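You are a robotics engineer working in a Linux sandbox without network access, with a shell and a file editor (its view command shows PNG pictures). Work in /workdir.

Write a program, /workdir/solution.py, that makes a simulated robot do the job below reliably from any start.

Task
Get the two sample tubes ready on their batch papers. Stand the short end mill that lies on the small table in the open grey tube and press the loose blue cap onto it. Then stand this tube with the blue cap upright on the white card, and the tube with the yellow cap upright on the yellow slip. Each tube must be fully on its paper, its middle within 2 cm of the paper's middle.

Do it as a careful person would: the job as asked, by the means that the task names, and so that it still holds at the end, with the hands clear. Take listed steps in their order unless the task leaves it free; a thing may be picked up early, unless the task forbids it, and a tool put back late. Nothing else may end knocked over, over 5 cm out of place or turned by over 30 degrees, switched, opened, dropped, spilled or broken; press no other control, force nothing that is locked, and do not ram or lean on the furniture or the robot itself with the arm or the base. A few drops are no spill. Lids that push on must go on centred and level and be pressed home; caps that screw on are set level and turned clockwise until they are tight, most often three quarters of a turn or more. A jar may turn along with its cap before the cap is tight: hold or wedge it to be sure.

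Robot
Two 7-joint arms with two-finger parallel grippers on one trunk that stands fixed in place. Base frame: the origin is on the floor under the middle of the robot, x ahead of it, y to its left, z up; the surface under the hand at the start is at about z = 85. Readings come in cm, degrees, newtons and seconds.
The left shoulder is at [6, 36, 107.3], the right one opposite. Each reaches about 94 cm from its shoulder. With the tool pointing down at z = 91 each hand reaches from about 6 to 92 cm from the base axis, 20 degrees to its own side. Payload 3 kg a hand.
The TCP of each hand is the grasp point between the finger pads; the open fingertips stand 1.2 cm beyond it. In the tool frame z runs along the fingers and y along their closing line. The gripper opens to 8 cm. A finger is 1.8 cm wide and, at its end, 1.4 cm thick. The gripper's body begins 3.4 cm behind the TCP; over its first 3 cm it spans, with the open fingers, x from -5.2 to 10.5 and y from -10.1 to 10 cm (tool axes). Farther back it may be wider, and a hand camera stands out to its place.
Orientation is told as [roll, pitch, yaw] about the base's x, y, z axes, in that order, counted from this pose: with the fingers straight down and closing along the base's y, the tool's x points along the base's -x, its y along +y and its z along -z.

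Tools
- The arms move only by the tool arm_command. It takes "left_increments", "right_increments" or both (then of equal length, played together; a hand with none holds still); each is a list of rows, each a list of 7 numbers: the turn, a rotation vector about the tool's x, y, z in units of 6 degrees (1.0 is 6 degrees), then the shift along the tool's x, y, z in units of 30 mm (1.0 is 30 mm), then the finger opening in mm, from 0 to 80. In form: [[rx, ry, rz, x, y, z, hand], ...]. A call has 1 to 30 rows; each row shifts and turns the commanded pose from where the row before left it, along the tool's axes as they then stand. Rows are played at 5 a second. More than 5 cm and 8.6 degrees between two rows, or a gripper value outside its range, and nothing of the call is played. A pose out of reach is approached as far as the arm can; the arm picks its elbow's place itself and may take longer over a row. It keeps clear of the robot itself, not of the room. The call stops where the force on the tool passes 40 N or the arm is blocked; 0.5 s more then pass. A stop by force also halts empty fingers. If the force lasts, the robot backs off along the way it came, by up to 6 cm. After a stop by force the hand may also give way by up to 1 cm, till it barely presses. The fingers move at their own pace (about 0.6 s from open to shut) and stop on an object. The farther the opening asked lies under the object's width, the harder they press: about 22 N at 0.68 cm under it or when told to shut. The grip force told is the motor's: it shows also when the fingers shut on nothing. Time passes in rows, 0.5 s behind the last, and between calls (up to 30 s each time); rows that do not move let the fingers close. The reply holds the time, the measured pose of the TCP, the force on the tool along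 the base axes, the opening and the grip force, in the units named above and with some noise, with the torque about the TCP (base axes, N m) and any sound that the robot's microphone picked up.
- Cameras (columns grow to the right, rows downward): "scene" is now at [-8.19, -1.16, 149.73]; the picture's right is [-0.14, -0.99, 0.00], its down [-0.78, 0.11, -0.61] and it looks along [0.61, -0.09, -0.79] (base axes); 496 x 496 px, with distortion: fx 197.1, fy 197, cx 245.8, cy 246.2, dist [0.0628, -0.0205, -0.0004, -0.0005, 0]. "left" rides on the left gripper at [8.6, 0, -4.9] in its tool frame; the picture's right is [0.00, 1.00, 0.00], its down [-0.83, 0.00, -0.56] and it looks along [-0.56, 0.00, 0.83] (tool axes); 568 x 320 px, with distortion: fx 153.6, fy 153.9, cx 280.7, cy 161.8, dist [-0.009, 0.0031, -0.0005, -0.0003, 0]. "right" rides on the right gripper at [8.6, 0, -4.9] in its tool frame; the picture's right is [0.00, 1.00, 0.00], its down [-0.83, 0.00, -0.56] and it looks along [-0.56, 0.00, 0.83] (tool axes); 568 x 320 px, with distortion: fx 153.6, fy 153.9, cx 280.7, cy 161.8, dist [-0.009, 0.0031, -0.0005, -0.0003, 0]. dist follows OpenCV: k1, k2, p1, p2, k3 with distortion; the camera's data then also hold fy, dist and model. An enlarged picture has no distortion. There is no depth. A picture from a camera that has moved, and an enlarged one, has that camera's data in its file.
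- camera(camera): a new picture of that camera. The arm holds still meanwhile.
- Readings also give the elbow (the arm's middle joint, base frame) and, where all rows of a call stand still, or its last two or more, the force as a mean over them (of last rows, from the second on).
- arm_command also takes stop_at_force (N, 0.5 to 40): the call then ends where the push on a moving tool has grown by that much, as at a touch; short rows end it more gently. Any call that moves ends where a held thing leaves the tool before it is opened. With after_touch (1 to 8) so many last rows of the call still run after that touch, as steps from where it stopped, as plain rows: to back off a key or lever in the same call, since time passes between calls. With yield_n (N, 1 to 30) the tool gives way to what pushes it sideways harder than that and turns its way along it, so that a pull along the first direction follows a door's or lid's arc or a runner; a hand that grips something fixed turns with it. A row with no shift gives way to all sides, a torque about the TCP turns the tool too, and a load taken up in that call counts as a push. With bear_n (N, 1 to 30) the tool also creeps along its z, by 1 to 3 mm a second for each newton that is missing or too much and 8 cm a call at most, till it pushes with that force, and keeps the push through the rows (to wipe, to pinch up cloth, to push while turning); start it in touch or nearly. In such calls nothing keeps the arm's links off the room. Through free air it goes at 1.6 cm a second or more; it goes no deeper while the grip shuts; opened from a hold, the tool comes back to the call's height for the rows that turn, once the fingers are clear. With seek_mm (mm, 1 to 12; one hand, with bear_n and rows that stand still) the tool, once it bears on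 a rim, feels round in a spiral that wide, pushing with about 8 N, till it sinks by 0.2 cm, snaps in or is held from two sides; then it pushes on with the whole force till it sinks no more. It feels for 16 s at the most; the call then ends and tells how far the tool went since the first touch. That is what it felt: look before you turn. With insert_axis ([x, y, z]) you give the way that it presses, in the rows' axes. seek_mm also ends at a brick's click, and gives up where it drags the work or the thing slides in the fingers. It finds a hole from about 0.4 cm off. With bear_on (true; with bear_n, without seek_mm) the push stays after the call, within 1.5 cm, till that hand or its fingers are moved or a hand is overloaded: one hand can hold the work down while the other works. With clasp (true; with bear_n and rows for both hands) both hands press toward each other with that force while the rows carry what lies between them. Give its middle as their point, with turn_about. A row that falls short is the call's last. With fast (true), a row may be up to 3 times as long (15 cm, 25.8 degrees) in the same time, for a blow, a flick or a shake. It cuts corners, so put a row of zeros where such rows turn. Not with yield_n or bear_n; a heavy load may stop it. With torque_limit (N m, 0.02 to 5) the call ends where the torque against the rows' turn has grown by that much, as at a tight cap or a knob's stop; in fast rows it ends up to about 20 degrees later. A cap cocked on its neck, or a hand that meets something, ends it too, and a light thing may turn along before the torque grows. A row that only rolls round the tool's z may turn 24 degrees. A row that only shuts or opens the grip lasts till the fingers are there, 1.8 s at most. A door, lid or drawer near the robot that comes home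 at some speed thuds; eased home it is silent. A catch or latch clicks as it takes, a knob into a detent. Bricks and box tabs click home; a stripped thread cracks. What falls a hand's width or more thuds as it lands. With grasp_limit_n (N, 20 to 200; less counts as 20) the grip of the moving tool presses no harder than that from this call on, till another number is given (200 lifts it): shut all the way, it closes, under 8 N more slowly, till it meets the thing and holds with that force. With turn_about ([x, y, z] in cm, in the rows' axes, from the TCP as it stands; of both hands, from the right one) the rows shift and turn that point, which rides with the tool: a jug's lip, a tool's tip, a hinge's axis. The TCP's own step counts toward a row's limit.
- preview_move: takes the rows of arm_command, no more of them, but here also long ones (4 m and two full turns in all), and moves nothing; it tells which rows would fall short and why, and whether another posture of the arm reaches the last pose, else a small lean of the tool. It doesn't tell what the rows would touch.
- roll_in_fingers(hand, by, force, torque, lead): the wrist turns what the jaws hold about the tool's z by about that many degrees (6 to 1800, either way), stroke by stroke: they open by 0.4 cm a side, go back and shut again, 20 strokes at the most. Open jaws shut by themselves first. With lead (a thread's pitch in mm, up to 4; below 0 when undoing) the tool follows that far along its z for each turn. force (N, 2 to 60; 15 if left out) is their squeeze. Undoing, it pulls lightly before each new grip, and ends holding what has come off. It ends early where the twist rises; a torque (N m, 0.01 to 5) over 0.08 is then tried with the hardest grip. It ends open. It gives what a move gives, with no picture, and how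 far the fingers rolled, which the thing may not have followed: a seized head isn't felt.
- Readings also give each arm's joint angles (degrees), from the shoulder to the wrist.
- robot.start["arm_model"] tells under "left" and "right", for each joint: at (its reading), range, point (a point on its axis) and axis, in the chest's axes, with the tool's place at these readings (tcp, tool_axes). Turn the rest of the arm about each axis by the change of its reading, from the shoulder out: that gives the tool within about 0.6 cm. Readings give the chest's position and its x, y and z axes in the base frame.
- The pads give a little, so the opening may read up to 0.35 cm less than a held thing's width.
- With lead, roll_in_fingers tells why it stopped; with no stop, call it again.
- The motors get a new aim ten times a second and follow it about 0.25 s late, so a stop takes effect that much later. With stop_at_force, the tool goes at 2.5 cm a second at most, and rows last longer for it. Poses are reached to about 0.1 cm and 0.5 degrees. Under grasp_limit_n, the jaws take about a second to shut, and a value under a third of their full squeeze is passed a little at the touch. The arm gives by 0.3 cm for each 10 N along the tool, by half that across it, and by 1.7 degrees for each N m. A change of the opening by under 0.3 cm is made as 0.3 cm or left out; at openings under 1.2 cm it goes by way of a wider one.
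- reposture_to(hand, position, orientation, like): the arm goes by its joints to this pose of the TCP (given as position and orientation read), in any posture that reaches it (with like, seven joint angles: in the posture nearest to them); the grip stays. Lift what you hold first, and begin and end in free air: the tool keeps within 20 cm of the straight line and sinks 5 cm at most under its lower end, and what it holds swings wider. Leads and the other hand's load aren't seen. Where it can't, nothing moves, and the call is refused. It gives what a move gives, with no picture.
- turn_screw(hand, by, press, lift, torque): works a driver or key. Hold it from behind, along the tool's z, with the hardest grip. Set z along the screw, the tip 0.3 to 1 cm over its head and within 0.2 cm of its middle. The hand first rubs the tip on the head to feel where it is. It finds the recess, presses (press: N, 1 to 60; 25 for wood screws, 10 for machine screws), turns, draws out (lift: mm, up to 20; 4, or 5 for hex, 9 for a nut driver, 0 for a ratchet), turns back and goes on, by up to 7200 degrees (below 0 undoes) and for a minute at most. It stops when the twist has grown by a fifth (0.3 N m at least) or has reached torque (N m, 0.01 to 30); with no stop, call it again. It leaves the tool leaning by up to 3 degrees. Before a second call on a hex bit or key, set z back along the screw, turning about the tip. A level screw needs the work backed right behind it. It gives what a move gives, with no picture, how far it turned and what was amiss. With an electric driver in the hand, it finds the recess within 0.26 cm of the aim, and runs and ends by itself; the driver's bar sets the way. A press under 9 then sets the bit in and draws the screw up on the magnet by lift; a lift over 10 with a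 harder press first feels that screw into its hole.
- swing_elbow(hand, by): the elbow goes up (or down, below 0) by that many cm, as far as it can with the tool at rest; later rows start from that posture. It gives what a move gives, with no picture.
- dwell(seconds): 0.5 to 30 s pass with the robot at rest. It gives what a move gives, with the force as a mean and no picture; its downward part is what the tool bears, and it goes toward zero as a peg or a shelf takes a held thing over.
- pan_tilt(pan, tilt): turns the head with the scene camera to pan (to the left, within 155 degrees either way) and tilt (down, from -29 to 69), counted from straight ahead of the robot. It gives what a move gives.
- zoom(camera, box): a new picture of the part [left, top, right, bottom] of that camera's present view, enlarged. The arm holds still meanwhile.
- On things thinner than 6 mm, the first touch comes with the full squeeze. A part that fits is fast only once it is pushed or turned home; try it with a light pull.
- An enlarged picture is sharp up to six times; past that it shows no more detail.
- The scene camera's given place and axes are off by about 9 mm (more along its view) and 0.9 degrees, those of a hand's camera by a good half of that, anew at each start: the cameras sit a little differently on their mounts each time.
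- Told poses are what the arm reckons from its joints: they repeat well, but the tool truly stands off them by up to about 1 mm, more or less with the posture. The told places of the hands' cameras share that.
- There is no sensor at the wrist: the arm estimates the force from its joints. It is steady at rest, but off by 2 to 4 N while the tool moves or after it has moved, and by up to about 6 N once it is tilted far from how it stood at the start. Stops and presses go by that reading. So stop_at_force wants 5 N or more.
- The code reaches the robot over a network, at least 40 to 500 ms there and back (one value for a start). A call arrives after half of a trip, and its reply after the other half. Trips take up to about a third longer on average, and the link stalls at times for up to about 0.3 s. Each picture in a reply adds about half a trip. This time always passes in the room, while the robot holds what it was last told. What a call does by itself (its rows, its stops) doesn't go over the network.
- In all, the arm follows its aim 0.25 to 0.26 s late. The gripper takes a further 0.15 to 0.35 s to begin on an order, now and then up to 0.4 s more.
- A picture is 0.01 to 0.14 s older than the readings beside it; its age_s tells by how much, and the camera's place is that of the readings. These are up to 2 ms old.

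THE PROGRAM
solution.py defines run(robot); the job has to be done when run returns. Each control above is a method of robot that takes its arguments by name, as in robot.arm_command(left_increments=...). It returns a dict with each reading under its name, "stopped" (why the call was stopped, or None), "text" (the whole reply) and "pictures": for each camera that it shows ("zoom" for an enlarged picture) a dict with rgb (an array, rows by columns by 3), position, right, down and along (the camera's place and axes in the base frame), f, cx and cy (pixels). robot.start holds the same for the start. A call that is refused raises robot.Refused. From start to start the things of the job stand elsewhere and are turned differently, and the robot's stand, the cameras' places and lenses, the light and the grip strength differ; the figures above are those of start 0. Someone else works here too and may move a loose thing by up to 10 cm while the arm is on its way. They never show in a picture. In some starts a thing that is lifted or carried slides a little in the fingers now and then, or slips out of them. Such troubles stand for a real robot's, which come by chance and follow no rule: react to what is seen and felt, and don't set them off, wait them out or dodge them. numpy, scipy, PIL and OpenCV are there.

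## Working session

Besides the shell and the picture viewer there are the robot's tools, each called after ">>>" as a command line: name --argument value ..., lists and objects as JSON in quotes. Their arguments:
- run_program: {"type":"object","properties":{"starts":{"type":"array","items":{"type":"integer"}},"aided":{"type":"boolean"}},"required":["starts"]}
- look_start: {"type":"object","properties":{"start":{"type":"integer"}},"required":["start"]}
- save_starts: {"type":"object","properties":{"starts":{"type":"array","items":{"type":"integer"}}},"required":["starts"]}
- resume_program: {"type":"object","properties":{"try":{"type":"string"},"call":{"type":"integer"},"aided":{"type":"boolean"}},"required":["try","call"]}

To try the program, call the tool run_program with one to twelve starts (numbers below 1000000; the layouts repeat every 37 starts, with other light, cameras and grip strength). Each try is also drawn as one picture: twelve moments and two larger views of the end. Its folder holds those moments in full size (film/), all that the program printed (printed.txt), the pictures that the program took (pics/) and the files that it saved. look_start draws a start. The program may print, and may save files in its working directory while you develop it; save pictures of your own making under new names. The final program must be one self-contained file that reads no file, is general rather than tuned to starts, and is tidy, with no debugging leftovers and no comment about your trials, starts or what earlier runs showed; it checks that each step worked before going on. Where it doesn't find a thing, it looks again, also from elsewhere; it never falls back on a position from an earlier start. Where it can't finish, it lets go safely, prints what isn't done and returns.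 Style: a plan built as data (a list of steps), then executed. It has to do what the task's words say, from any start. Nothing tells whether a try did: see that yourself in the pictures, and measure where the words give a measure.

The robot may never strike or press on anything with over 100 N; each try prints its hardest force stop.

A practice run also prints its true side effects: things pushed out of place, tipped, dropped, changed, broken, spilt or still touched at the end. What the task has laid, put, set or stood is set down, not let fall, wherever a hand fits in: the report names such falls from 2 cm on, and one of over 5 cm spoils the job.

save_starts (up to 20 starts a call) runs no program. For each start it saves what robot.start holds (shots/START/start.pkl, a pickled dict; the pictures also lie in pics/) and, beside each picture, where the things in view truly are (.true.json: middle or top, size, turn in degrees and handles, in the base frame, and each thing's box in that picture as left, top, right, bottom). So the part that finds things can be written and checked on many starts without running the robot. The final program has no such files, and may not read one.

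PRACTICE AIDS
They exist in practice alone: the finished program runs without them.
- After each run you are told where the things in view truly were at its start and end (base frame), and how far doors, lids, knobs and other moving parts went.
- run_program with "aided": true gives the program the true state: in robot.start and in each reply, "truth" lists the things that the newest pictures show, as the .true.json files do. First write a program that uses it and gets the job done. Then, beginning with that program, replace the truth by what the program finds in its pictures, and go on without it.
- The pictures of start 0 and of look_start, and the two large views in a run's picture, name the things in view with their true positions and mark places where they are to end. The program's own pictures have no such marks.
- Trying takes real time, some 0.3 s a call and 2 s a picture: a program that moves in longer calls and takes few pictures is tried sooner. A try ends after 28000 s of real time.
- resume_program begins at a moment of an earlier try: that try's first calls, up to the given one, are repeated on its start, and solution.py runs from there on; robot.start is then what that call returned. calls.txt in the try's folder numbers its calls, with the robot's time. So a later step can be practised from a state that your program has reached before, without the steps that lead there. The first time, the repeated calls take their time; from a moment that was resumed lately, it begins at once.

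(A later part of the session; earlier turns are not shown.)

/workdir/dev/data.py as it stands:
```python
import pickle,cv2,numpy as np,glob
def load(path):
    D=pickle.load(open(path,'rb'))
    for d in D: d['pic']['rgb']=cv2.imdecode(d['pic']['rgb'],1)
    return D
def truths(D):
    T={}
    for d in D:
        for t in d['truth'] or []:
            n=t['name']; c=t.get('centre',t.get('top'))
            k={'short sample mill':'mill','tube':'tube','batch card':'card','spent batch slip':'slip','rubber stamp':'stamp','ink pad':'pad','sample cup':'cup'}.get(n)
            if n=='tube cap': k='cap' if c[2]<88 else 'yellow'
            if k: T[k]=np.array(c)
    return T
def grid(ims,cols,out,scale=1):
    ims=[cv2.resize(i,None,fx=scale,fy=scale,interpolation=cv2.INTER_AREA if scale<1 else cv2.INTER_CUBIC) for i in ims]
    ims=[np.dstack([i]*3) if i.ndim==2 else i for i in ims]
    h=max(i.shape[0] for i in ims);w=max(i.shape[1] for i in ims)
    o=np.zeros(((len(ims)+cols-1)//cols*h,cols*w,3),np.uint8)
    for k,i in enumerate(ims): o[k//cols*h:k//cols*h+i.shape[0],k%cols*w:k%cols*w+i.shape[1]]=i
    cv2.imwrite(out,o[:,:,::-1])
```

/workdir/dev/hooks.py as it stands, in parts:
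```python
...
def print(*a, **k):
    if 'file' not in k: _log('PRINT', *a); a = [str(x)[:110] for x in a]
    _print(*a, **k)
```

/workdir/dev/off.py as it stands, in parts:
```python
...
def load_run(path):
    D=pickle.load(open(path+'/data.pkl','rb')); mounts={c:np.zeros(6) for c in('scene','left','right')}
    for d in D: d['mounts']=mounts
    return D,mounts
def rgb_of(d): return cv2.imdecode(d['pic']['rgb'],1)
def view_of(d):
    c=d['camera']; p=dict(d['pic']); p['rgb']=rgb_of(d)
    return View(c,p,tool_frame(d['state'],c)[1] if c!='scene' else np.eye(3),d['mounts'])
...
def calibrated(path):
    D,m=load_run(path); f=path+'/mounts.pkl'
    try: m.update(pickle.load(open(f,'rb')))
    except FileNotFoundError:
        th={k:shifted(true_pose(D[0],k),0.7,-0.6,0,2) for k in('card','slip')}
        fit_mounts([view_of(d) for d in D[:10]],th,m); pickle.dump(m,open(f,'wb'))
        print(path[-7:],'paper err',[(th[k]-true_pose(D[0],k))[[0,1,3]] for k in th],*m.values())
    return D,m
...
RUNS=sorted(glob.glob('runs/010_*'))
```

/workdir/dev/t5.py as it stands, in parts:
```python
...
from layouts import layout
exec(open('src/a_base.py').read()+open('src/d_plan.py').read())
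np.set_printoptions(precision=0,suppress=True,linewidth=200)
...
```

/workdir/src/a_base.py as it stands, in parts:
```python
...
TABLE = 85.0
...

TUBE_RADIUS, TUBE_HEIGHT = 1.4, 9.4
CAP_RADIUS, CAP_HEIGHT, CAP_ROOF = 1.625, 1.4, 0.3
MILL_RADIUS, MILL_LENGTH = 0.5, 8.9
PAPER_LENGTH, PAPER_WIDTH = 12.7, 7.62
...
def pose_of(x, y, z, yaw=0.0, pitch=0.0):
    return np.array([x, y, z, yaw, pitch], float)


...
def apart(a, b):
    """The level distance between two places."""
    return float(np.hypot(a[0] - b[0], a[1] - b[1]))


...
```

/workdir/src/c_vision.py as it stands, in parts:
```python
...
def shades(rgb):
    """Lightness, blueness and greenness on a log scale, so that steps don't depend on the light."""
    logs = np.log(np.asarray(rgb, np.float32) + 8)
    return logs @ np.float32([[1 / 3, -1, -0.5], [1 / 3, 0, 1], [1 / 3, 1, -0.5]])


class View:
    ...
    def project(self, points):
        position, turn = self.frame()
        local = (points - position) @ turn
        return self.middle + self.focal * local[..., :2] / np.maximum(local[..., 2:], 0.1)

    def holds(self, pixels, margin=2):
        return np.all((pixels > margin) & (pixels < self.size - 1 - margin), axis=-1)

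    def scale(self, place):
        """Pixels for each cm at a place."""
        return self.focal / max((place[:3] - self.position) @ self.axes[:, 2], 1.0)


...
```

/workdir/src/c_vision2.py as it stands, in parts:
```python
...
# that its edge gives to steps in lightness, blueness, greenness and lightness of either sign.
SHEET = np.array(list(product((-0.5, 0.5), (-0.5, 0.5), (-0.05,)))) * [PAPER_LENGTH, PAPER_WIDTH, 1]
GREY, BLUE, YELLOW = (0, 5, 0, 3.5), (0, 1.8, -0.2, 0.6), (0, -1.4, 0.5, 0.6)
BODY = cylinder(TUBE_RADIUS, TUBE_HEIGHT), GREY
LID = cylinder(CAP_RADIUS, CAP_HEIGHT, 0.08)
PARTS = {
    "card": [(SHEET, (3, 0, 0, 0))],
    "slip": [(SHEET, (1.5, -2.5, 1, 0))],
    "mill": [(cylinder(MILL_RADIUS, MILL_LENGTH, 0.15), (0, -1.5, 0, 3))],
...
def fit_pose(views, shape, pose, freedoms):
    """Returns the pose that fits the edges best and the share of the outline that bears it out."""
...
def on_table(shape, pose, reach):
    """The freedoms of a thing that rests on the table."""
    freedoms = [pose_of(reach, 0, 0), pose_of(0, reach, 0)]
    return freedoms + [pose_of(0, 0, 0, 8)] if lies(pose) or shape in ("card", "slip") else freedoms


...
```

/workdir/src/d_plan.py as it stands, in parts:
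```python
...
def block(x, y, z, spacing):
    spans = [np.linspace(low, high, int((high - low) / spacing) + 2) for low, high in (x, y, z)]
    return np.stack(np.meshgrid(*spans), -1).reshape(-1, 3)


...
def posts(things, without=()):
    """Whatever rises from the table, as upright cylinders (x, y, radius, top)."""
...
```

```bash
cd /workdir && cat dev/build.py dev/hooks.py dev/aided.py dev/off.py dev/show.py
```

```text
import sys,glob
mode=sys.argv[1]
s=''.join(open(f).read() for f in sorted(glob.glob('/workdir/src/*.py')))
if mode!='final': s+=open('/workdir/dev/hooks.py').read()
if mode=='aided': s+=open('/workdir/dev/aided.py').read()
if mode=='dev': s+=open('/workdir/dev/watch.py').read()
open('/workdir/solution.py','w').write(s); compile(s,'solution.py','exec'); print(len(s.split('\n')),'lines')


# ================= development hooks
import pickle as _pickle, sys as _sys, traceback as _tb, time as _time
np.set_printoptions(precision=2, suppress=True, linewidth=220)
_LOG = open('log.txt', 'w')
_DATA = []
_STATE = {'truth': {}, 'n': 0, 't': 0}
def _log(*a):
    print(f"[{_STATE['n']:3d} {_STATE['t']:6.1f}]", *a, file=_LOG, flush=True)
def _note_truth(reply):
    items = reply.get('truth') or []
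    T = _STATE['truth']
    caps = [t for t in items if t['name'] == 'tube cap']
    tubes = [t for t in items if t['name'] == 'short tool tube']
    for t in items:
        k = {'short sample mill': 'mill', 'batch card': 'card', 'spent batch slip': 'slip', 'rubber stamp': 'stamp', 'ink pad': 'pad', 'sample cup': 'cup', 'tube': 'floor'}.get(t['name'])
        if k: T[k] = t
    if 'cap' not in T and len(caps) == 2 and len(tubes) == 2:
        caps.sort(key=lambda t: t['centre'][2]); T['cap'], T['ycap'] = caps
        tubes.sort(key=lambda t: apart(t['centre'], T['ycap']['centre'])); T['yellow'], T['tube'] = tubes
    elif 'cap' in T:
        for t in tubes:
            k = 'tube' if any(i['name'] == 'tube' for i in items) and np.linalg.norm(np.subtract(t['centre'], T['floor']['top'])) < 4.5 else 'yellow'
            if k == 'yellow' and not any(i['name'] == 'tube' for i in items) and len(tubes) == 1 and apart(t['centre'], T['tube']['centre']) < apart(t['centre'], T['yellow']['centre']): k = 'tube'
            T[k] = t
        for t in caps:
            T['ycap' if np.linalg.norm(np.subtract(t['centre'], T['yellow']['centre'])) < 4.6 else 'cap'] = t
def _true(name):
    t = _STATE['truth'].get(name)
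    return None if t is None else (np.array(t['centre']), t.get('yaw'), t.get('tilt'))
_SEEN = {}
def _moved():
    out = []
    for k in ('mill', 'tube', 'cap', 'yellow', 'card', 'slip', 'stamp', 'cup', 'pad'):
        t = _true(k)
        if t is None: continue
        if k in _SEEN and (np.linalg.norm(t[0] - _SEEN[k][0]) > 0.12 or t[2] != _SEEN[k][2]):
            out.append(f'{k}{t[0]}t{t[2]}'); _SEEN[k] = t
        _SEEN.setdefault(k, t)
    return ' '.join(out)
class _Spy:
    def __init__(self, robot):
        self._r = robot; self.start = robot.start; self.Refused = robot.Refused
    def __getattr__(self, name):
        def call(**kw):
            reply = getattr(self._r, name)(**kw)
            _STATE['n'] += 1; _STATE['t'] = reply.get('t', _STATE['t']); _note_truth(reply)
            if name == 'arm_command':
                _STATE['last'] = {k: v for k, v in reply.items() if k not in ('pictures', 'truth', 'text')}
                extra = [l[:130] for l in reply['text'].split('\n') if not l.startswith(('left_', 'right_', 't:', 'chest', 'head')) and 'joints allow' not in l]
                for h in SIDE:
                    if h + '_increments' in kw:
                        _log('  ', _where(), h[0], np.array(reply[h + '_position']), np.round(reply[h + '_orientation']), 'F', reply[h + '_contact_force'], 'w', reply[h + '_width'], reply[h + '_grip_force'], extra or '', _moved())
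            if name == 'preview_move' and 'short' in reply['text']: _log('PREVIEW', reply['text'][:200])
            if name == 'zoom':
                p = dict(reply['pictures']['zoom']); p['rgb'] = cv2.imencode('.png', p['rgb'])[1]
                _DATA.append(dict(n=_STATE['n'], name=_where(), camera=kw['camera'], pic=p, truth={k: _true(k) for k in _STATE['truth'] if k != 'floor'},
                                  state=_STATE['last']))
            return reply
        return call
def _where():
    f = _sys._getframe(); out = []
    while f:
        if isinstance(f.f_locals.get('self'), Job) and f.f_code.co_name not in ('view', '<listcomp>', 'bring', 'wrapper'):
            out.append(f.f_code.co_name + (':' + f.f_locals['name'] if isinstance(f.f_locals.get('name'), str) and not out else ''))
        f = f.f_back
    return '/'.join(reversed(out))
_run = run
def run(robot):
    _note_truth(robot.start)
    try:
        _run(_Spy(robot))
    except Exception:
        _log(_tb.format_exc()); _print(_tb.format_exc()[-300:])
    finally:
        _pickle.dump(_DATA, open('data.pkl', 'wb'))
_print = print
def print(*a, **k):
    if 'file' not in k: _log('PRINT', *a); a = [str(x)[:110] for x in a]
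    _print(*a, **k)

def _pose(name):
    c, yaw, tilt = _true(name)
    if name == 'mill' and tilt and 45 < tilt < 135: return pose_of(*c, yaw + 90, -90)
    if name in ('card', 'slip'): return pose_of(*c, yaw if yaw is not None else 90)
    return pose_of(*c)
def find_things(views, filled, capped):
    th = {k: _pose(k) for k in ('card', 'slip', 'stamp', 'pad', 'cup', 'tube', 'yellow', 'mill', 'cap')}
    if filled: del th['mill']
    if capped: del th['cap']
    _log('SURVEY', {k: _true(k) for k in ('tube', 'yellow', 'mill', 'cap')})
    return th
def fit_mounts(views, things): pass
def fit_thing(name, pose, views, capped):
    p = _pose(name)
    if apart(p, pose) > 1.2: raise Setback(f'{name} moved {pose[:2]} -> {p[:2]}')
    return p
def fit_held(name, pose, tool, view, capped):
    c, yaw, tilt = _true(name)
    _log('HELD', name, 'off', axes(tool).T @ (c - pose[:3]), 'tilt', tilt)
    return pose_of(*c, *pose[3:]) if np.linalg.norm(c - pose[:3]) > 0.15 else pose
def mill_in_tube(view, tube):
    return apart(_true('mill')[0], tube) < 1
import sys,glob,pickle,time; sys.path.insert(0,'dev')
from data import grid as montage
exec(''.join(open(f).read() for f in sorted(glob.glob('src/*.py'))))
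np.set_printoptions(precision=2,suppress=True,linewidth=200)
def load_run(path):
    D=pickle.load(open(path+'/data.pkl','rb')); mounts={c:np.zeros(6) for c in('scene','left','right')}
    for d in D: d['mounts']=mounts
    return D,mounts
def rgb_of(d): return cv2.imdecode(d['pic']['rgb'],1)
def view_of(d):
    c=d['camera']; p=dict(d['pic']); p['rgb']=rgb_of(d)
    return View(c,p,tool_frame(d['state'],c)[1] if c!='scene' else np.eye(3),d['mounts'])
def tool_of(d):
    p,t=tool_frame(d['state'],d['camera']); return pose_of(*p,np.degrees(np.arctan2(-t[0,1],t[1,1])),np.degrees(np.arctan2(t[2,0],-t[2,2])))
def true_pose(d,name):
    c,yaw,tilt=d['truth'][name]
    if name=='mill' and 45<tilt<135: return pose_of(*c,yaw+90,-90)
    if name in('card','slip'): return pose_of(*c[:2],85,yaw if yaw is not None else 90)
    return pose_of(*c)
def is_capped(d): return apart(d['truth']['cap'][0],d['truth']['tube'][0])<0.5 and d['name'].startswith(('deliver','survey'))
def calibrated(path):
    D,m=load_run(path); f=path+'/mounts.pkl'
    try: m.update(pickle.load(open(f,'rb')))
    except FileNotFoundError:
        th={k:shifted(true_pose(D[0],k),0.7,-0.6,0,2) for k in('card','slip')}
        fit_mounts([view_of(d) for d in D[:10]],th,m); pickle.dump(m,open(f,'wb'))
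        print(path[-7:],'paper err',[(th[k]-true_pose(D[0],k))[[0,1,3]] for k in th],*m.values())
    return D,m
def draw(d,shape,pose,im=None,col=(255,0,0)):
    im=rgb_of(d).copy() if im is None else im; v=view_of(d); l=Outline.of(v,shape,pose)
    for u in v.project(placed(l.points,pose)): cv2.circle(im,(int(round(u[0]*16)),int(round(u[1]*16))),12,col,-1,cv2.LINE_AA,4)
    return im
RUNS=sorted(glob.glob('runs/010_*'))
import sys; sys.path.insert(0,'dev')
from data import *
D=load(sys.argv[1]+'/data.pkl'); pat=sys.argv[2].split(','); cols=int(sys.argv[3]); sc=float(sys.argv[4])
ims=[]
for d in D:
    if any((p.isdigit() and int(p)==d['n']) or (not p.isdigit() and p in d['name']) for p in pat):
        im=d['pic']['rgb'].copy()
        if im.shape[0]>320: im=cv2.resize(im,(320,320),interpolation=cv2.INTER_AREA)
        cv2.putText(im,f"{d['n']} {d['name'][-34:]}",(3,14),0,0.5,(255,255,0),1); ims.append(im)
grid(ims,cols,'dev/m.png',sc)
```

```bash
cd /workdir && cat dev/data.py && python3 - <<'E'
exec(open('dev/off.py').read())
ims=[]
for r in ('runs/010_start2','runs/010_start6'):
    D,m=load_run(r)
    for d in D[:4]:
        im=rgb_of(d); print(im.shape, d['name'], d['camera'], d['pic']['f'])
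        ims.append(im)
import cv2
H=500
row=[cv2.resize(i,(int(i.shape[1]*H/i.shape[0]),H)) for i in ims]
a=np.hstack([row[0],row[2]]); b=np.hstack([row[1],row[3]])
W=max(a.shape[1],b.shape[1])
out=np.zeros((2*H,W,3),np.uint8); out[:H,:a.shape[1]]=a; out[H:,:b.shape[1]]=b
cv2.imwrite('dev/m.png',out[...,::-1])
E
```

```text
import pickle,cv2,numpy as np,glob
def load(path):
    D=pickle.load(open(path,'rb'))
    for d in D: d['pic']['rgb']=cv2.imdecode(d['pic']['rgb'],1)
    return D
def truths(D):
    T={}
    for d in D:
        for t in d['truth'] or []:
            n=t['name']; c=t.get('centre',t.get('top'))
            k={'short sample mill':'mill','tube':'tube','batch card':'card','spent batch slip':'slip','rubber stamp':'stamp','ink pad':'pad','sample cup':'cup'}.get(n)
            if n=='tube cap': k='cap' if c[2]<88 else 'yellow'
            if k: T[k]=np.array(c)
    return T
def grid(ims,cols,out,scale=1):
    ims=[cv2.resize(i,None,fx=scale,fy=scale,interpolation=cv2.INTER_AREA if scale<1 else cv2.INTER_CUBIC) for i in ims]
    ims=[np.dstack([i]*3) if i.ndim==2 else i for i in ims]
    h=max(i.shape[0] for i in ims);w=max(i.shape[1] for i in ims)
    o=np.zeros(((len(ims)+cols-1)//cols*h,cols*w,3),np.uint8)
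    for k,i in enumerate(ims): o[k//cols*h:k//cols*h+i.shape[0],k%cols*w:k%cols*w+i.shape[1]]=i
    cv2.imwrite(out,o[:,:,::-1])
(319, 568, 3) survey/table_views left 259.4
(496, 496, 3) survey/table_views scene 691.5
(319, 568, 3) survey/table_views right 259.4
(496, 496, 3) survey/table_views scene 691.5
(319, 568, 3) survey/table_views left 259.3
(496, 496, 3) survey/table_views scene 687.0
(319, 568, 3) survey/table_views right 257.8
(496, 496, 3) survey/table_views scene 687.4
```

View /workdir/dev/m.png

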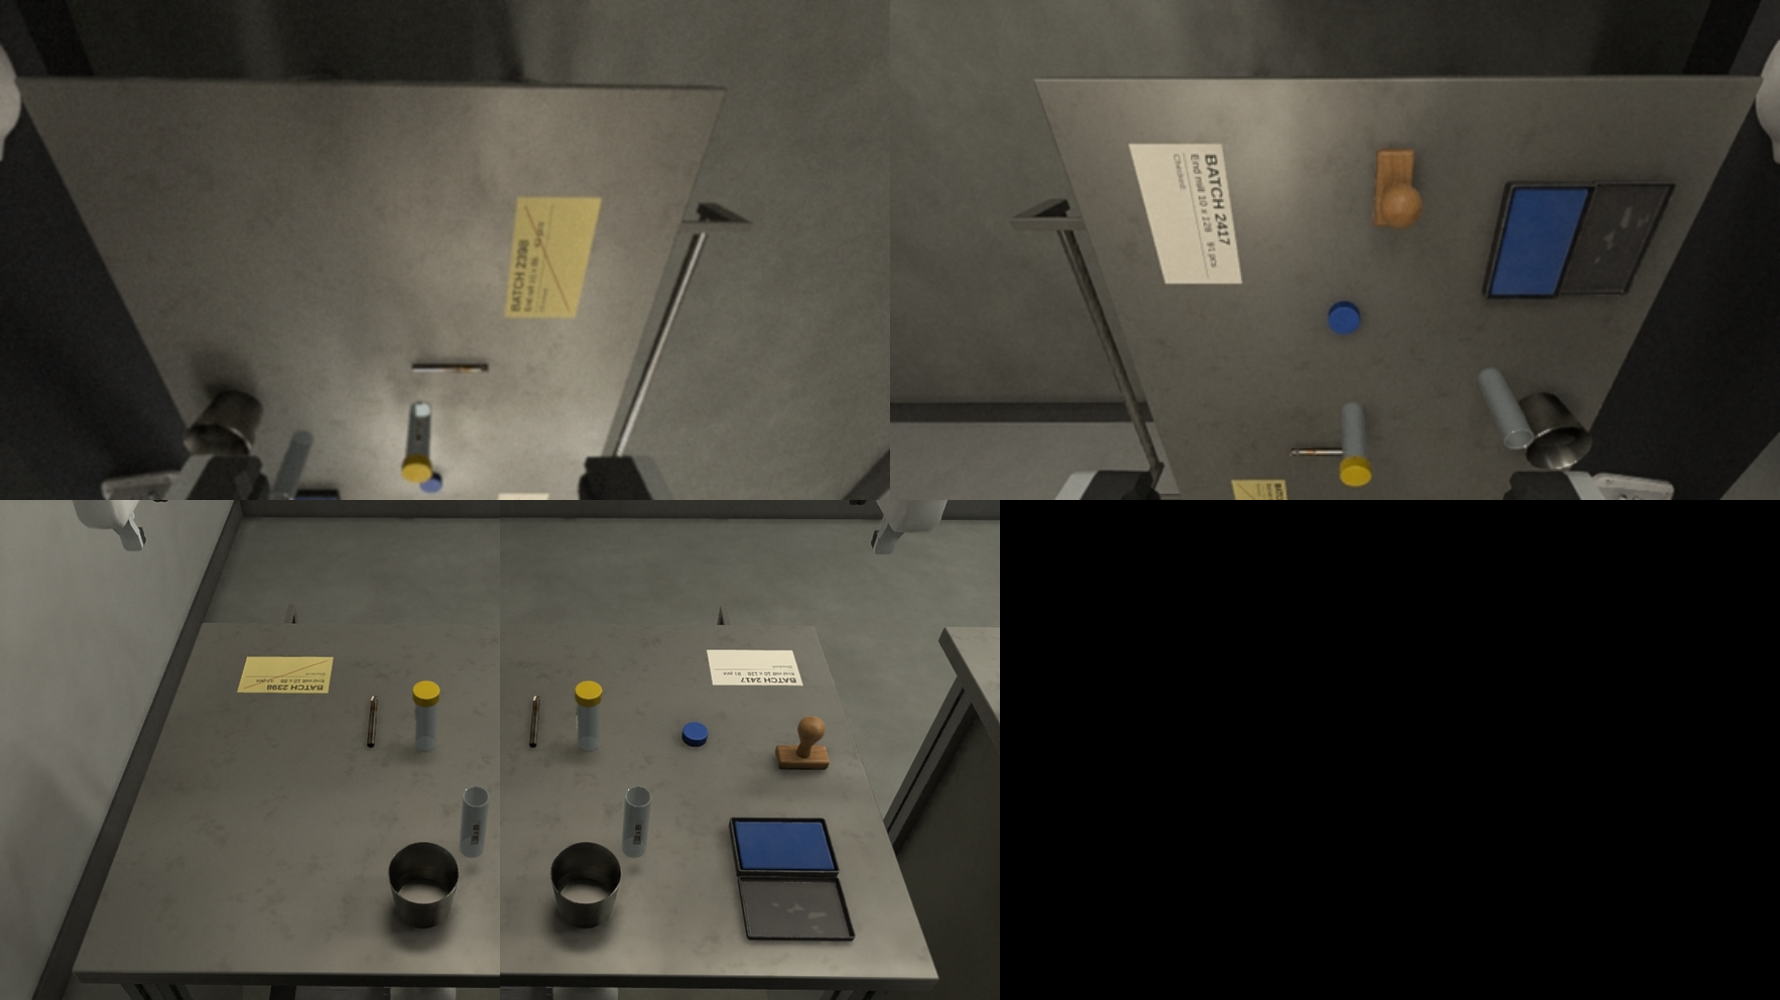

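```bash
cd /workdir && cat > dev/t9.py <<'E'
exec(open('dev/off.py').read())
def med(sh,k):
    q=np.uint8(np.clip(sh*100+128,0,255)); return (cv2.medianBlur(q,int(k)//2*2+1).astype(np.float32)-128)/100
out={}
for r in RUNS:
    D,m=calibrated(r)
    for d in D[:4]:
        v=view_of(d)
        P=block((35,75),(-25,25),(85,85),1.0); u=v.project(P); u=u[v.holds(u)].astype(int)
        ref=np.median(v.shades[u[:,1],u[:,0]],axis=0); sh=v.shades-ref
        loc=sh-med(sh,24*v.scale(np.array([55,0,85.])))
        T={k:np.array(t[0]) for k,t in d['truth'].items()}
        s=1 if T['pad'][0]<55 else -1
        pts={'card':T['card']+block((-3,3),(-5,5),(0,0),1),'slip':T['slip']+block((-3,3),(-5,5),(0,0),1),'cap':T['cap']+block((-.7,.7),(-.7,.7),(.7,.7),.3),
          'ycap':T['ycap']+block((-.7,.7),(-.7,.7),(.7,.7),.3),'tube':T['tube']+block((-.3,.3),(-.3,.3),(-4,4),.5),'stamp':T['stamp']+block((-.3,.3),(-.3,.3),(-3,3),.5),
          'cup':T['cup']+block((-2,2),(-2,2),(-1,2),.5),'padblue':T['pad']+block((s*3.6-2,s*3.6+2),(-4,4),(.5,.5),.5),'lid':T['pad']+block((-s*3.6-2,-s*3.6+2),(-4,4),(0,0),.5)}
        for k,p in pts.items():
            u=v.project(p)
            if v.holds(u).all():
                u=u.astype(int); out.setdefault(k,[]).append([*np.median(sh[u[:,1],u[:,0]],axis=0),*np.median(loc[u[:,1],u[:,0]],axis=0)])
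for k,a in out.items():
    a=np.array(a); print(k,len(a)); print('   ',np.percentile(a,[0,10,50,90,100],axis=0).T.round(2).tolist())
E
python3 dev/t9.py
```

```text
slip 26
    [[-0.07, 0.02, 0.43, 0.51, 0.53], [-0.45, -0.43, -0.41, -0.38, -0.36], [0.12, 0.13, 0.15, 0.16, 0.16], [0.06, 0.08, 0.5, 0.57, 0.58], [-0.43, -0.43, -0.41, -0.36, -0.34], [0.12, 0.13, 0.15, 0.16, 0.16]]
ycap 33
    [[-0.62, -0.31, -0.03, 0.05, 0.06], [-2.1, -2.02, -1.49, -0.92, -0.74], [0.25, 0.32, 0.6, 0.86, 0.9], [-0.3, -0.15, 0.04, 0.15, 0.66], [-2.11, -2.06, -1.49, -0.92, -0.72], [0.25, 0.33, 0.6, 0.86, 0.9]]
card 24
    [[0.71, 0.72, 0.85, 0.94, 0.95], [-0.03, -0.03, -0.02, -0.02, -0.01], [-0.0, -0.0, 0.0, 0.01, 0.01], [0.18, 0.48, 0.63, 0.75, 0.8], [-0.04, -0.03, -0.02, -0.01, -0.01], [0.0, 0.0, 0.01, 0.01, 0.01]]
cap 32
    [[-0.19, -0.16, -0.1, 0.0, 0.05], [0.38, 0.52, 1.06, 1.22, 1.24], [-0.13, -0.12, -0.1, -0.08, -0.06], [-0.27, -0.24, -0.15, -0.11, -0.08], [0.39, 0.51, 1.06, 1.22, 1.24], [-0.12, -0.11, -0.09, -0.07, -0.06]]
tube 32
    [[-0.69, -0.6, -0.07, 0.31, 0.38], [0.05, 0.11, 0.14, 0.16, 0.21], [-0.01, -0.01, -0.0, 0.01, 0.01], [-0.74, -0.56, -0.06, 0.34, 0.4], [0.05, 0.11, 0.14, 0.16, 0.19], [-0.01, -0.0, 0.0, 0.01, 0.02]]
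stamp 24
    [[-0.89, -0.88, -0.0, 0.3, 0.32], [-0.69, -0.68, -0.62, -0.59, -0.58], [0.03, 0.03, 0.04, 0.05, 0.06], [-1.04, -1.0, -0.15, 0.25, 0.26], [-0.68, -0.67, -0.63, -0.59, -0.57], [0.04, 0.04, 0.05, 0.06, 0.06]]
cup 44
    [[-1.48, -1.33, -1.1, -0.58, -0.52], [-0.09, -0.09, -0.06, -0.04, -0.03], [0.01, 0.01, 0.01, 0.02, 0.03], [-1.42, -1.28, -0.68, -0.42, -0.38], [-0.11, -0.08, -0.06, -0.04, -0.04], [0.01, 0.01, 0.02, 0.03, 0.03]]
padblue 24
    [[-0.35, -0.3, -0.22, 0.1, 0.12], [0.68, 0.7, 0.93, 1.01, 1.03], [-0.11, -0.11, -0.09, -0.08, -0.08], [-0.37, -0.35, -0.06, 0.17, 0.18], [0.67, 0.69, 0.93, 0.99, 1.02], [-0.11, -0.1, -0.08, -0.06, -0.06]]
lid 24
    [[-0.54, -0.43, -0.34, -0.28, -0.15], [0.03, 0.03, 0.04, 0.05, 0.05], [-0.03, -0.03, -0.02, -0.02, -0.02], [-0.34, -0.23, -0.16, -0.04, -0.01], [0.01, 0.01, 0.02, 0.04, 0.04], [-0.03, -0.02, -0.01, -0.0, 0.0]]
```

```bash
cd /workdir && cat > src/c_vision3.py <<'E'
# ---------------------------------------------------------------- finding things on the table

CELL = 0.25
CELLS = np.stack(np.meshgrid(np.arange(12, 100, CELL), np.arange(-54, 54, CELL), indexing="ij"), -1)


def ramp(value, low, high):
    return np.clip((value - low) / (high - low), 0, 1)


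def against_surroundings(picture, width):
    coarse = cv2.medianBlur(np.uint8(np.clip(80 * picture + 128, 0, 255)), int(width) // 2 * 2 + 1)
    return np.moveaxis(picture - (np.float32(coarse) - 128) / 80, -1, 0)


def materials(view):
    """How much each pixel looks like each material, from 0 to 1, going by the colour of the table."""
    pixels = view.project(block((35, 75), (-25, 25), (TABLE, TABLE), 1.0))
    columns, rows = pixels[view.holds(pixels)].astype(int).T
    picture = cv2.GaussianBlur(view.shades, (0, 0), 0.7) - np.median(view.shades[rows, columns], axis=0)
    light, blue, green = np.moveaxis(picture, -1, 0)
    scale = view.scale(pose_of(55, 0, TABLE))
    wide, fine = against_surroundings(picture, 24 * scale), against_surroundings(picture, 3.5 * scale)
    return {
        "white": ramp(wide[0], 0.05, 0.35) * ramp(blue, -0.25, -0.12),
        "straw": ramp(blue, -0.15, -0.3) * ramp(green, 0.06, 0.11),
        "yellow": ramp(blue, -0.45, -0.75) * ramp(green, 0.15, 0.25),
        "orange": ramp(blue, -0.25, -0.45) * ramp(green, 0.16, 0.1),
        "blue": ramp(blue, 0.25, 0.5),
        "grey": ramp(blue, 0.04, 0.11) * ramp(blue, 0.5, 0.35),
        "dim": ramp(light, -0.05, -0.25) * ramp(blue, 0.35, 0.2),
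        "dark": ramp(light, -0.2, -0.6) * ramp(blue, 0.0, -0.03),
        "streak": ramp(np.abs(fine[0]) - 2 * fine[1], 0.05, 0.3),
    }


@dataclass
class Patch:
    """A level patch of a material that a thing shows, its length along the thing's yaw."""
    material: str
    height: float
    length: float
    width: float
    ahead: float = 0.0

    def stencil(self, yaw):
        """Weights over the cells round the thing: the patch counts for it and a rim round that against."""
        span = np.arange(-44, 45) * CELL
        x, y = np.meshgrid(span, span, indexing="ij")
        along = x * np.cos(np.radians(yaw)) + y * np.sin(np.radians(yaw)) - self.ahead
        across = y * np.cos(np.radians(yaw)) - x * np.sin(np.radians(yaw))
        if self.length == self.width:
            outside = np.hypot(along, across) - self.width / 2
        else:
            outside = np.maximum(np.abs(along) - self.length / 2, np.abs(across) - self.width / 2)
        inner, rim = ramp(outside, 0.1, -0.2), ramp(np.abs(outside - 0.9), 0.7, 0.4)
        return np.float32(inner / inner.sum() - rim / rim.sum())


@dataclass
class Look:
    """How a thing shows in one way of resting: its patches, the height of its middle and its pitch."""
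    patches: list
    height: float
    yaws: range = range(1)
    pitch: float = 0.0


WALL = [Patch("grey", height, 2.4, 2.4) for height in (1.5, 4.5, 7.0)]
HALF_TURN, FULL_TURN = range(0, 180, 10), range(0, 360, 15)
LOOKS = {
    "card": [Look([Patch("white", 0, PAPER_LENGTH, PAPER_WIDTH)], 0, HALF_TURN)],
    "slip": [Look([Patch("straw", 0, PAPER_LENGTH, PAPER_WIDTH)], 0, HALF_TURN)],
    "pad": [Look([Patch("blue", 1.2, 6.2, 10, 3.6), Patch("dim", 0.5, 7, 11, -3.6)], 0.8, FULL_TURN)],
    "stamp": [Look([Patch("orange", height, 3, 3) for height in (1.5, 6.0)], 3.9)],
    "cup": [Look([Patch("dark", height, 7, 7) for height in (2.0, 5.0)], 3.0)],
    "yellow": [Look([Patch("yellow", 9.2, 3.2, 3.2)] * 2 + WALL, TUBE_HEIGHT / 2)],
    "capped": [Look([Patch("blue", 9.2, 3.2, 3.2)] * 2 + WALL, TUBE_HEIGHT / 2)],
    "tube": [Look(WALL, TUBE_HEIGHT / 2)],
    "cap": [Look([Patch("blue", 0.9, 3.2, 3.2)], CAP_HEIGHT / 2)],
    "mill": [Look([Patch("streak", MILL_RADIUS, MILL_LENGTH, 2 * MILL_RADIUS)], MILL_RADIUS, HALF_TURN, -90.0)],
}


class Overview:
    """The views of a survey, laid over each other as if seen from straight above."""

    def __init__(self, views):
        self.views, self.materials = views, [materials(view) for view in views]

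    def layer(self, patch):
        """For each cell, how well the cameras that see it agree on the patch's material at its height."""
        points = np.dstack([CELLS, np.full(CELLS.shape[:2], TABLE + patch.height)])
        seen = {}
        for view, found in zip(self.views, self.materials):
            values = cv2.remap(found[patch.material], np.float32(view.project(points)), None, cv2.INTER_LINEAR,
                               borderValue=np.nan)
            seen[view.camera] = np.fmax(values, seen.get(view.camera, np.nan))
        stack = np.ma.masked_invalid(list(seen.values()))
        return np.float32((0.7 * stack.mean(axis=0) + 0.3 * stack.min(axis=0)).filled(0))

    def find(self, shape, allowed):
        """The best pose for a thing among the allowed cells, and how well it matches, up to 1."""
        found = []
        for look in LOOKS[shape]:
            layers = [self.layer(patch) for patch in look.patches]
            for yaw in look.yaws:
                match = allowed * np.mean([cv2.filter2D(layer, -1, patch.stencil(yaw))
                                           for layer, patch in zip(layers, look.patches)], axis=0)
                cell = np.unravel_index(match.argmax(), match.shape)
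                found.append((pose_of(*CELLS[cell], TABLE + look.height, yaw, look.pitch), match[cell]))
        return max(found, key=lambda candidate: candidate[1])


def clear_of(things):
    """The cells that lie near enough to the papers to be on the table and are not taken by the things."""
    middle = (things["card"] + things["slip"])[:2] / 2
    allowed = np.linalg.norm(CELLS - middle, axis=-1) < 55
    for x, y, radius, _ in posts(things):
        allowed &= np.linalg.norm(CELLS - [x, y], axis=-1) > radius + 0.5
    return allowed


E
cat > dev/t10.py <<'E'
exec(open('dev/off.py').read())
def surveys(D):
    S=[d for d in D if d['name']=='survey/table_views']
    return [S[i:i+4] for i in range(0,len(S),4)]
res={}
t0=time.time()
for r in RUNS[int(sys.argv[1])::2]:
    D,m=calibrated(r)
    for S in surveys(D):
        o=Overview([view_of(d) for d in S]); d=S[-1]; th={}
        capped=apart(d['truth']['cap'][0],d['truth']['tube'][0])<0.5; filled=apart(d['truth']['mill'][0],d['truth']['tube'][0])<1
        for k in LOOKS:
            p,s=o.find(k,clear_of(th) if 'slip' in th else True)
            present={'capped':capped,'tube':not capped,'cap':not capped,'mill':not filled}.get(k,True)
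            e=apart(p,d['truth'][{'capped':'tube'}.get(k,k)][0])
            if present:
                th[k]=p
                if e>1.5: print(r,d['n'],k,p,round(s,2),d['truth'][{'capped':'tube'}.get(k,k)])
            res.setdefault((k,present),[]).append((s,e))
for k,a in sorted(res.items()):
    a=np.array(a); print(k,len(a),'score',np.percentile(a[:,0],[0,10,50,100]),'err',np.percentile(a[:,1],[50,90,100]) if k[1] else '')
print(time.time()-t0)
E
(python3 dev/t10.py 0 > /tmp/a.txt 2>&1 & python3 dev/t10.py 1 > /tmp/b.txt 2>&1; wait; cat /tmp/a.txt /tmp/b.txt)
```

```text
runs/010_start1 7 cup [ 38.  -44.5  88.    0.    0. ] 0.39 (array([ 30., -10.,  88.]), 90.0, 0)
runs/010_start18 7 cup [ 45.25 -44.    88.     0.     0.  ] 0.48 (array([30.,  0., 88.]), 90.0, 0)
runs/010_start3 38 cup [35.5  44.25 88.    0.    0.  ] 0.36 (array([80.,  0., 88.]), -90.0, 0)
runs/010_start3 67 cup [35.25 44.25 88.    0.    0.  ] 0.36 (array([80.,  0., 88.]), -90.0, 0)
runs/010_start3 106 cup [34.75 44.   88.    0.    0.  ] 0.36 (array([80.,  0., 88.]), -90.0, 0)
runs/010_start3 129 cup [35.75 44.25 88.    0.    0.  ] 0.36 (array([80.,  0., 88.]), -90.0, 0)
runs/010_start3 152 cup [36.75 44.5  88.    0.    0.  ] 0.36 (array([80.,  0., 88.]), -90.0, 0)
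('cap', False) 12 score [0.17 0.17 0.25 0.26] err 
('cap', True) 18 score [0.77 0.8  0.92 0.97] err [0.12 0.25 0.35]
('capped', False) 18 score [0.27 0.29 0.33 0.39] err 
('capped', True) 12 score [0.46 0.47 0.55 0.66] err [0.25 0.29 0.29]
('card', True) 30 score [0.54 0.67 0.87 0.94] err [0.25 0.25 0.25]
('cup', True) 30 score [0.33 0.36 0.47 0.5 ] err [ 0.25 62.6  63.12]
('mill', False) 18 score [0.47 0.5  0.57 0.66] err 
('mill', True) 12 score [0.66 0.69 0.8  0.86] err [0.25 0.27 0.29]
('pad', True) 30 score [0.73 0.78 0.79 0.82] err [0.25 0.35 0.35]
('slip', True) 30 score [0.78 0.81 0.96 0.97] err [0.   0.35 0.35]
('stamp', True) 30 score [0.58 0.59 0.61 0.66] err [0.   0.35 0.35]
('tube', False) 12 score [0.19 0.2  0.24 0.29] err 
('tube', True) 18 score [0.45 0.49 0.56 0.64] err [0.17 0.26 0.3 ]
('yellow', True) 30 score [0.41 0.45 0.61 0.66] err [0.27 0.55 0.55]
51.13846015930176
runs/010_start10 7 mill [ 76.75 -53.25  85.5  170.   -90.  ] 0.65 (array([61.4,  7. , 85.5]), 90.0, 90)
runs/010_start16 167 card [ 49.75 -41.25  85.     0.     0.  ] 0.58 (array([42., 24., 85.]), -90.0, 0)
runs/010_start16 167 pad [70.5 19.  85.8 45.   0. ] 0.31 (array([77. , 22. , 85.8]), -90.0, 0)
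runs/010_start16 167 stamp [55.25 23.5  88.9   0.    0.  ] 0.12 (array([60. , 27. , 88.9]), -90.0, 0)
runs/010_start16 190 card [ 49.75 -41.25  85.     0.     0.  ] 0.58 (array([42., 24., 85.]), -90.0, 0)
runs/010_start16 190 pad [70.5 19.  85.8 45.   0. ] 0.31 (array([77. , 22. , 85.8]), -90.0, 0)
runs/010_start16 190 stamp [55.25 23.5  88.9   0.    0.  ] 0.12 (array([60. , 27. , 88.9]), -90.0, 0)
runs/010_start2 7 cup [ 47.25 -46.75  88.     0.     0.  ] 0.41 (array([30.,  0., 88.]), 90.0, 0)
runs/010_start9 7 cup [32.75 43.25 88.    0.    0.  ] 0.38 (array([80.,  0., 88.]), -90.0, 0)
runs/010_start9 38 cup [34.75 45.5  88.    0.    0.  ] 0.4 (array([80.,  0., 88.]), -90.0, 0)
runs/010_start9 67 cup [34.75 45.5  88.    0.    0.  ] 0.4 (array([80.,  0., 88.]), -90.0, 0)
runs/010_start9 102 cup [34.75 45.5  88.    0.    0.  ] 0.4 (array([80.,  0., 88.]), -90.0, 0)
runs/010_start9 125 cup [34.75 45.5  88.    0.    0.  ] 0.4 (array([80.,  0., 88.]), -90.0, 0)
runs/010_start9 148 cup [34.75 45.5  88.    0.    0.  ] 0.4 (array([80.,  0., 88.]), -90.0, 0)
('cap', False) 18 score [0.17 0.17 0.25 0.28] err 
('cap', True) 21 score [0.71 0.72 0.85 0.93] err [0.   0.25 0.25]
('capped', False) 21 score [0.3  0.33 0.38 0.41] err 
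('capped', True) 18 score [0.47 0.51 0.57 0.7 ] err [0.1  0.35 0.35]
('card', True) 39 score [0.58 0.61 0.75 0.93] err [ 0.    0.25 65.71]
('cup', True) 39 score [0.34 0.35 0.41 0.53] err [ 0.   64.17 64.17]
('mill', False) 25 score [0.44 0.5  0.58 0.64] err 
('mill', True) 14 score [0.65 0.67 0.8  0.91] err [ 0.25  0.33 62.17]
('pad', True) 39 score [0.31 0.78 0.8  0.85] err [0.   0.25 7.16]
('slip', True) 39 score [0.77 0.8  0.96 0.97] err [0. 0. 0.]
('stamp', True) 39 score [0.12 0.6  0.63 0.67] err [0.   0.25 5.9 ]
('tube', False) 18 score [0.17 0.19 0.25 0.36] err 
('tube', True) 21 score [0.49 0.54 0.64 0.69] err [0.15 0.16 0.27]
('yellow', True) 39 score [0.41 0.46 0.58 0.62] err [0.25 0.39 0.39]
67.37833857536316
```

```bash
cd /workdir && cat > dev/t11.py <<'E'
exec(open('dev/off.py').read())
ims=[]
for r,k in (('runs/010_start16',-1),('runs/010_start10',0),('runs/010_start9',0),('runs/010_start1',0)):
    D,m=calibrated(r)
    S=[d for d in D if d['name']=='survey/table_views']; S=S[-4:] if k else S[:4]
    pts=np.dstack([CELLS,np.full(CELLS.shape[:2],85.)])
    L=[cv2.remap(rgb_of(d),np.float32(view_of(d).project(pts)),None,cv2.INTER_LINEAR)[::-1,::-1] for d in S]
    ims+=[L[0],L[2],np.maximum(L[1],L[3])]
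montage([np.clip(i*1.3,0,255).astype(np.uint8) for i in ims],6,'dev/m.png',0.72)
E
python3 dev/t11.py
```

```text
(no output)
```

View /workdir/dev/m.png

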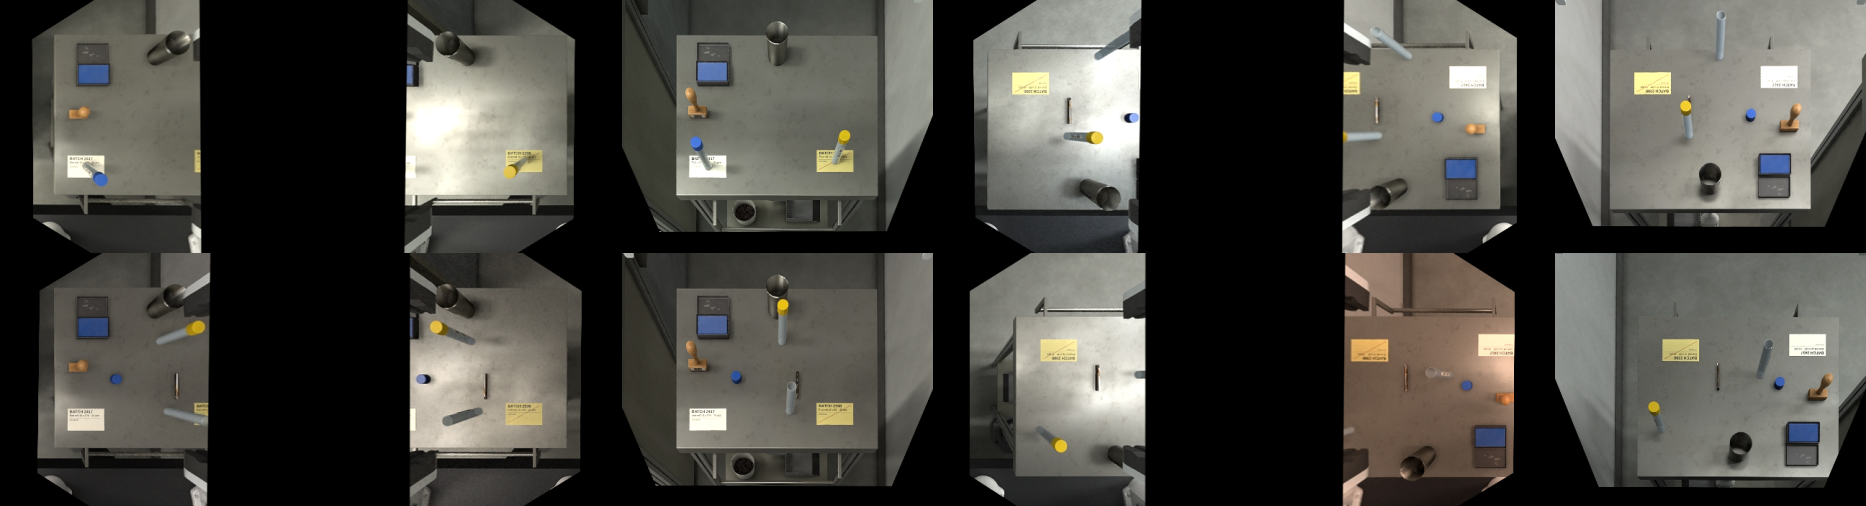

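```bash
cd /workdir && python3 - <<'E'
import re
p='src/c_vision2.py'; s=open(p).read()
s=s.replace('''SHEET = np.array(list(product((-0.5, 0.5), (-0.5, 0.5), (-0.05,)))) * [PAPER_LENGTH, PAPER_WIDTH, 1]
''','''SQUARE = np.array(list(product((-0.5, 0.5), (-0.5, 0.5), (-0.05,))))
SHEET = SQUARE * [PAPER_LENGTH, PAPER_WIDTH, 1]
''')
s=s.replace('''PARTS = {
''','''PARTS = {
    "table": [(SQUARE * [TABLE_DEPTH, TABLE_WIDTH, 0], (0, 0, 0, 3))],
''')
s=s.replace('''shape in ("card", "slip") else''','''shape in ("table", "card", "slip") else''')
open(p,'w').write(s)
p='src/a_base.py'; s=open(p).read()
s=s.replace('''TUBE_RADIUS, TUBE_HEIGHT =''','''TABLE_DEPTH, TABLE_WIDTH = 55.0, 70.0
TUBE_RADIUS, TUBE_HEIGHT =''')
open(p,'w').write(s)
E
cat > dev/t12.py <<'E'
exec(open('dev/off.py').read())
for r in RUNS:
    D,m=load_run(r); V=[view_of(d) for d in D[:4]]; g=pose_of(55,0,85); t=time.time()
    a=fit_pose(V[::2],'table',g,on_table('table',g,16))
    a2=fit_pose(V,'table',g,on_table('table',g,16))
    D,m=calibrated(r); V=[view_of(d) for d in D[:4]]
    b=fit_pose(V,'table',g,on_table('table',g,16))
    print(r[-7:],a[0][[0,1,3]],round(a[1],2),a2[0][[0,1,3]],b[0][[0,1,3]],round(b[1],2),'cup',D[0]['truth']['cup'][0][:2],round(time.time()-t,1))
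E
python3 dev/t12.py
```

```text
_start1 [50.04 -9.39  0.19] 0.33 [50.74 -9.29 -0.08] [49.69 -2.03 -0.24] 0.22 cup [ 30. -10.] 0.3
start10 [55.5   0.69  0.37] 0.3 [53.55  0.66  0.24] [54.74  0.06  0.16] 0.5 cup [35.  0.] 0.2
start13 [50.5  -9.88 -1.33] 0.23 [51.21 -3.5  -1.83] [52.09 -2.31  0.62] 0.04 cup [ 30. -10.] 0.2
start16 [55.67 -0.52 -0.08] 0.52 [59.6  -0.5  -0.28] [59.5   0.02 -0.06] 0.64 cup [80.  0.] 0.3
start18 [49.91 -0.6  -0.66] 0.17 [47.96  0.26  0.27] [49.95  0.04  0.25] 0.2 cup [30.  0.] 0.3
_start2 [48.63  0.24 -1.01] 0.02 [48.61  0.26 -0.92] [49.68  0.   -0.11] 0.55 cup [30.  0.] 0.2
_start3 [60.52 -0.25  0.25] 0.29 [56.75  0.08 -0.27] [59.55 -0.16  0.05] 0.38 cup [80.  0.] 0.3
_start4 [56.22 -0.64  0.05] 0.3 [60.04  1.03  0.26] [59.62 -0.03 -0.13] 0.41 cup [80.  0.] 0.2
_start5 [59.71 -0.71 -0.42] 0.21 [60.28 -0.83  0.63] [59.78  0.06  0.12] 0.51 cup [40.  0.] 0.3
_start6 [60.27 -4.5  -0.13] 0.38 [59.63 -4.31 -0.43] [59.83 -5.18 -0.32] 0.38 cup [40. -5.] 0.3
_start7 [59.67  0.12 -0.2 ] 0.5 [58.96  0.13 -0.34] [59.75  0.02  0.15] 0.58 cup [40.  0.] 0.2
_start9 [59.18 -0.11  0.8 ] 0.52 [59.66 -0.27  0.16] [59.54  0.04  0.01] 0.56 cup [80.  0.] 0.3
```

```bash
cd /workdir && python3 - <<'E'
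p='src/c_vision2.py'; s=open(p).read()
s=s.replace('''SQUARE = np.array(list(product((-0.5, 0.5), (-0.5, 0.5), (-0.05,))))
SHEET = SQUARE * [PAPER_LENGTH, PAPER_WIDTH, 1]
''','''SHEET = np.array(list(product((-0.5, 0.5), (-0.5, 0.5), (-0.05,)))) * [PAPER_LENGTH, PAPER_WIDTH, 1]
''')
s=s.replace('''    "table": [(SQUARE * [TABLE_DEPTH, TABLE_WIDTH, 0], (0, 0, 0, 3))],
''','')
s=s.replace('''shape in ("table", "card", "slip") else''','''shape in ("card", "slip") else''')
open(p,'w').write(s)
p='src/c_vision3.py'; s=open(p).read()
s=s.replace('''    return {
        "white"''','''    return {
        "edge": ramp(scale * ndimage.gaussian_gradient_magnitude(light, 0.35 * scale), 0.03, 0.12),
        "white"''')
s=s.replace('''    ahead: float = 0.0
''','''    ahead: float = 0.0
    weight: float = 1.0
''')
s=s.replace('''        span = np.arange(-44, 45) * CELL
''','''        half = int((np.hypot(self.length, self.width) / 2 + abs(self.ahead) + 2) / CELL)
        span = np.arange(-half, half + 1) * CELL
''')
s=s.replace("return np.float32(inner / inner.sum() - rim / rim.sum())","return self.weight * np.float32(inner / inner.sum() - rim / rim.sum())")
s=s.replace('''LOOKS = {
''','''LOOKS = {
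    "table": [Look([Patch("edge", 0, TABLE_DEPTH - 1.8, TABLE_WIDTH - 1.8, weight=-1)], 0, range(0, 180, 5))],
''')
s=s.replace("cv2.filter2D(layer, -1, patch.stencil(yaw))","cv2.filter2D(layer, -1, patch.stencil(yaw), borderType=cv2.BORDER_CONSTANT)")
open(p,'w').write(s)
E
cat > dev/t12.py <<'E'
exec(open('dev/off.py').read())
for r in RUNS:
    D,m=load_run(r); V=[view_of(d) for d in D[:4]]; t=time.time()
    a=Overview(V[::2]).find('table',True)
    a2=Overview(V).find('table',True)
    D,m=calibrated(r); V=[view_of(d) for d in D[:4]]
    b=Overview(V).find('table',True)
    print(r[-7:],*[f'{q[0][[0,1,3]]} {q[1]:.2f}' for q in (a,a2,b)],'cup',D[0]['truth']['cup'][0][:2],round(time.time()-t,1))
E
python3 dev/t12.py
```

```text
_start1 [ 50.   -10.25   0.  ] 0.35 [50.   -9.25  0.  ] 0.29 [49.75 -9.75  0.  ] 0.40 cup [ 30. -10.] 1.6
start10 [55.75  0.5   0.  ] 0.47 [53.25  0.75  0.  ] 0.28 [54.75  0.    0.  ] 0.47 cup [35.  0.] 1.5
start13 [ 52.5  -10.25   0.  ] 0.29 [64.25  0.25 90.  ] 0.29 [ 49.75 -10.     0.  ] 0.38 cup [ 30. -10.] 1.4
start16 [56.  -0.5  0. ] 0.45 [59.5   0.75  0.  ] 0.32 [59.75  0.    0.  ] 0.56 cup [80.  0.] 1.4
start18 [49.75  1.    0.  ] 0.44 [50.  0.  0.] 0.25 [49.75  0.    0.  ] 0.50 cup [30.  0.] 1.5
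_start2 [49.   -0.25  0.  ] 0.34 [56.5  9.  90. ] 0.25 [49.75  0.    0.  ] 0.47 cup [30.  0.] 1.6
_start3 [60.5  0.   0. ] 0.48 [56.75  0.    0.  ] 0.42 [59.75  0.    0.  ] 0.55 cup [80.  0.] 1.6
_start4 [59.5  -0.25  0.  ] 0.46 [60.    0.75  0.  ] 0.36 [59.75  0.    0.  ] 0.58 cup [80.  0.] 1.5
_start5 [59.75  0.25  0.  ] 0.29 [60.   -0.75  0.  ] 0.27 [59.75  0.    0.  ] 0.46 cup [40.  0.] 1.4
_start6 [60.25 -4.5   0.  ] 0.47 [67.   5.5 90. ] 0.27 [60.   -4.75  0.  ] 0.50 cup [40. -5.] 1.5
_start7 [59.5   0.25  0.  ] 0.41 [59.25 -0.25  0.  ] 0.32 [59.75  0.    0.  ] 0.48 cup [40.  0.] 1.6
_start9 [59.5  -0.25  0.  ] 0.47 [59.5  0.   0. ] 0.39 [59.75  0.    0.  ] 0.56 cup [80.  0.] 1.5
```

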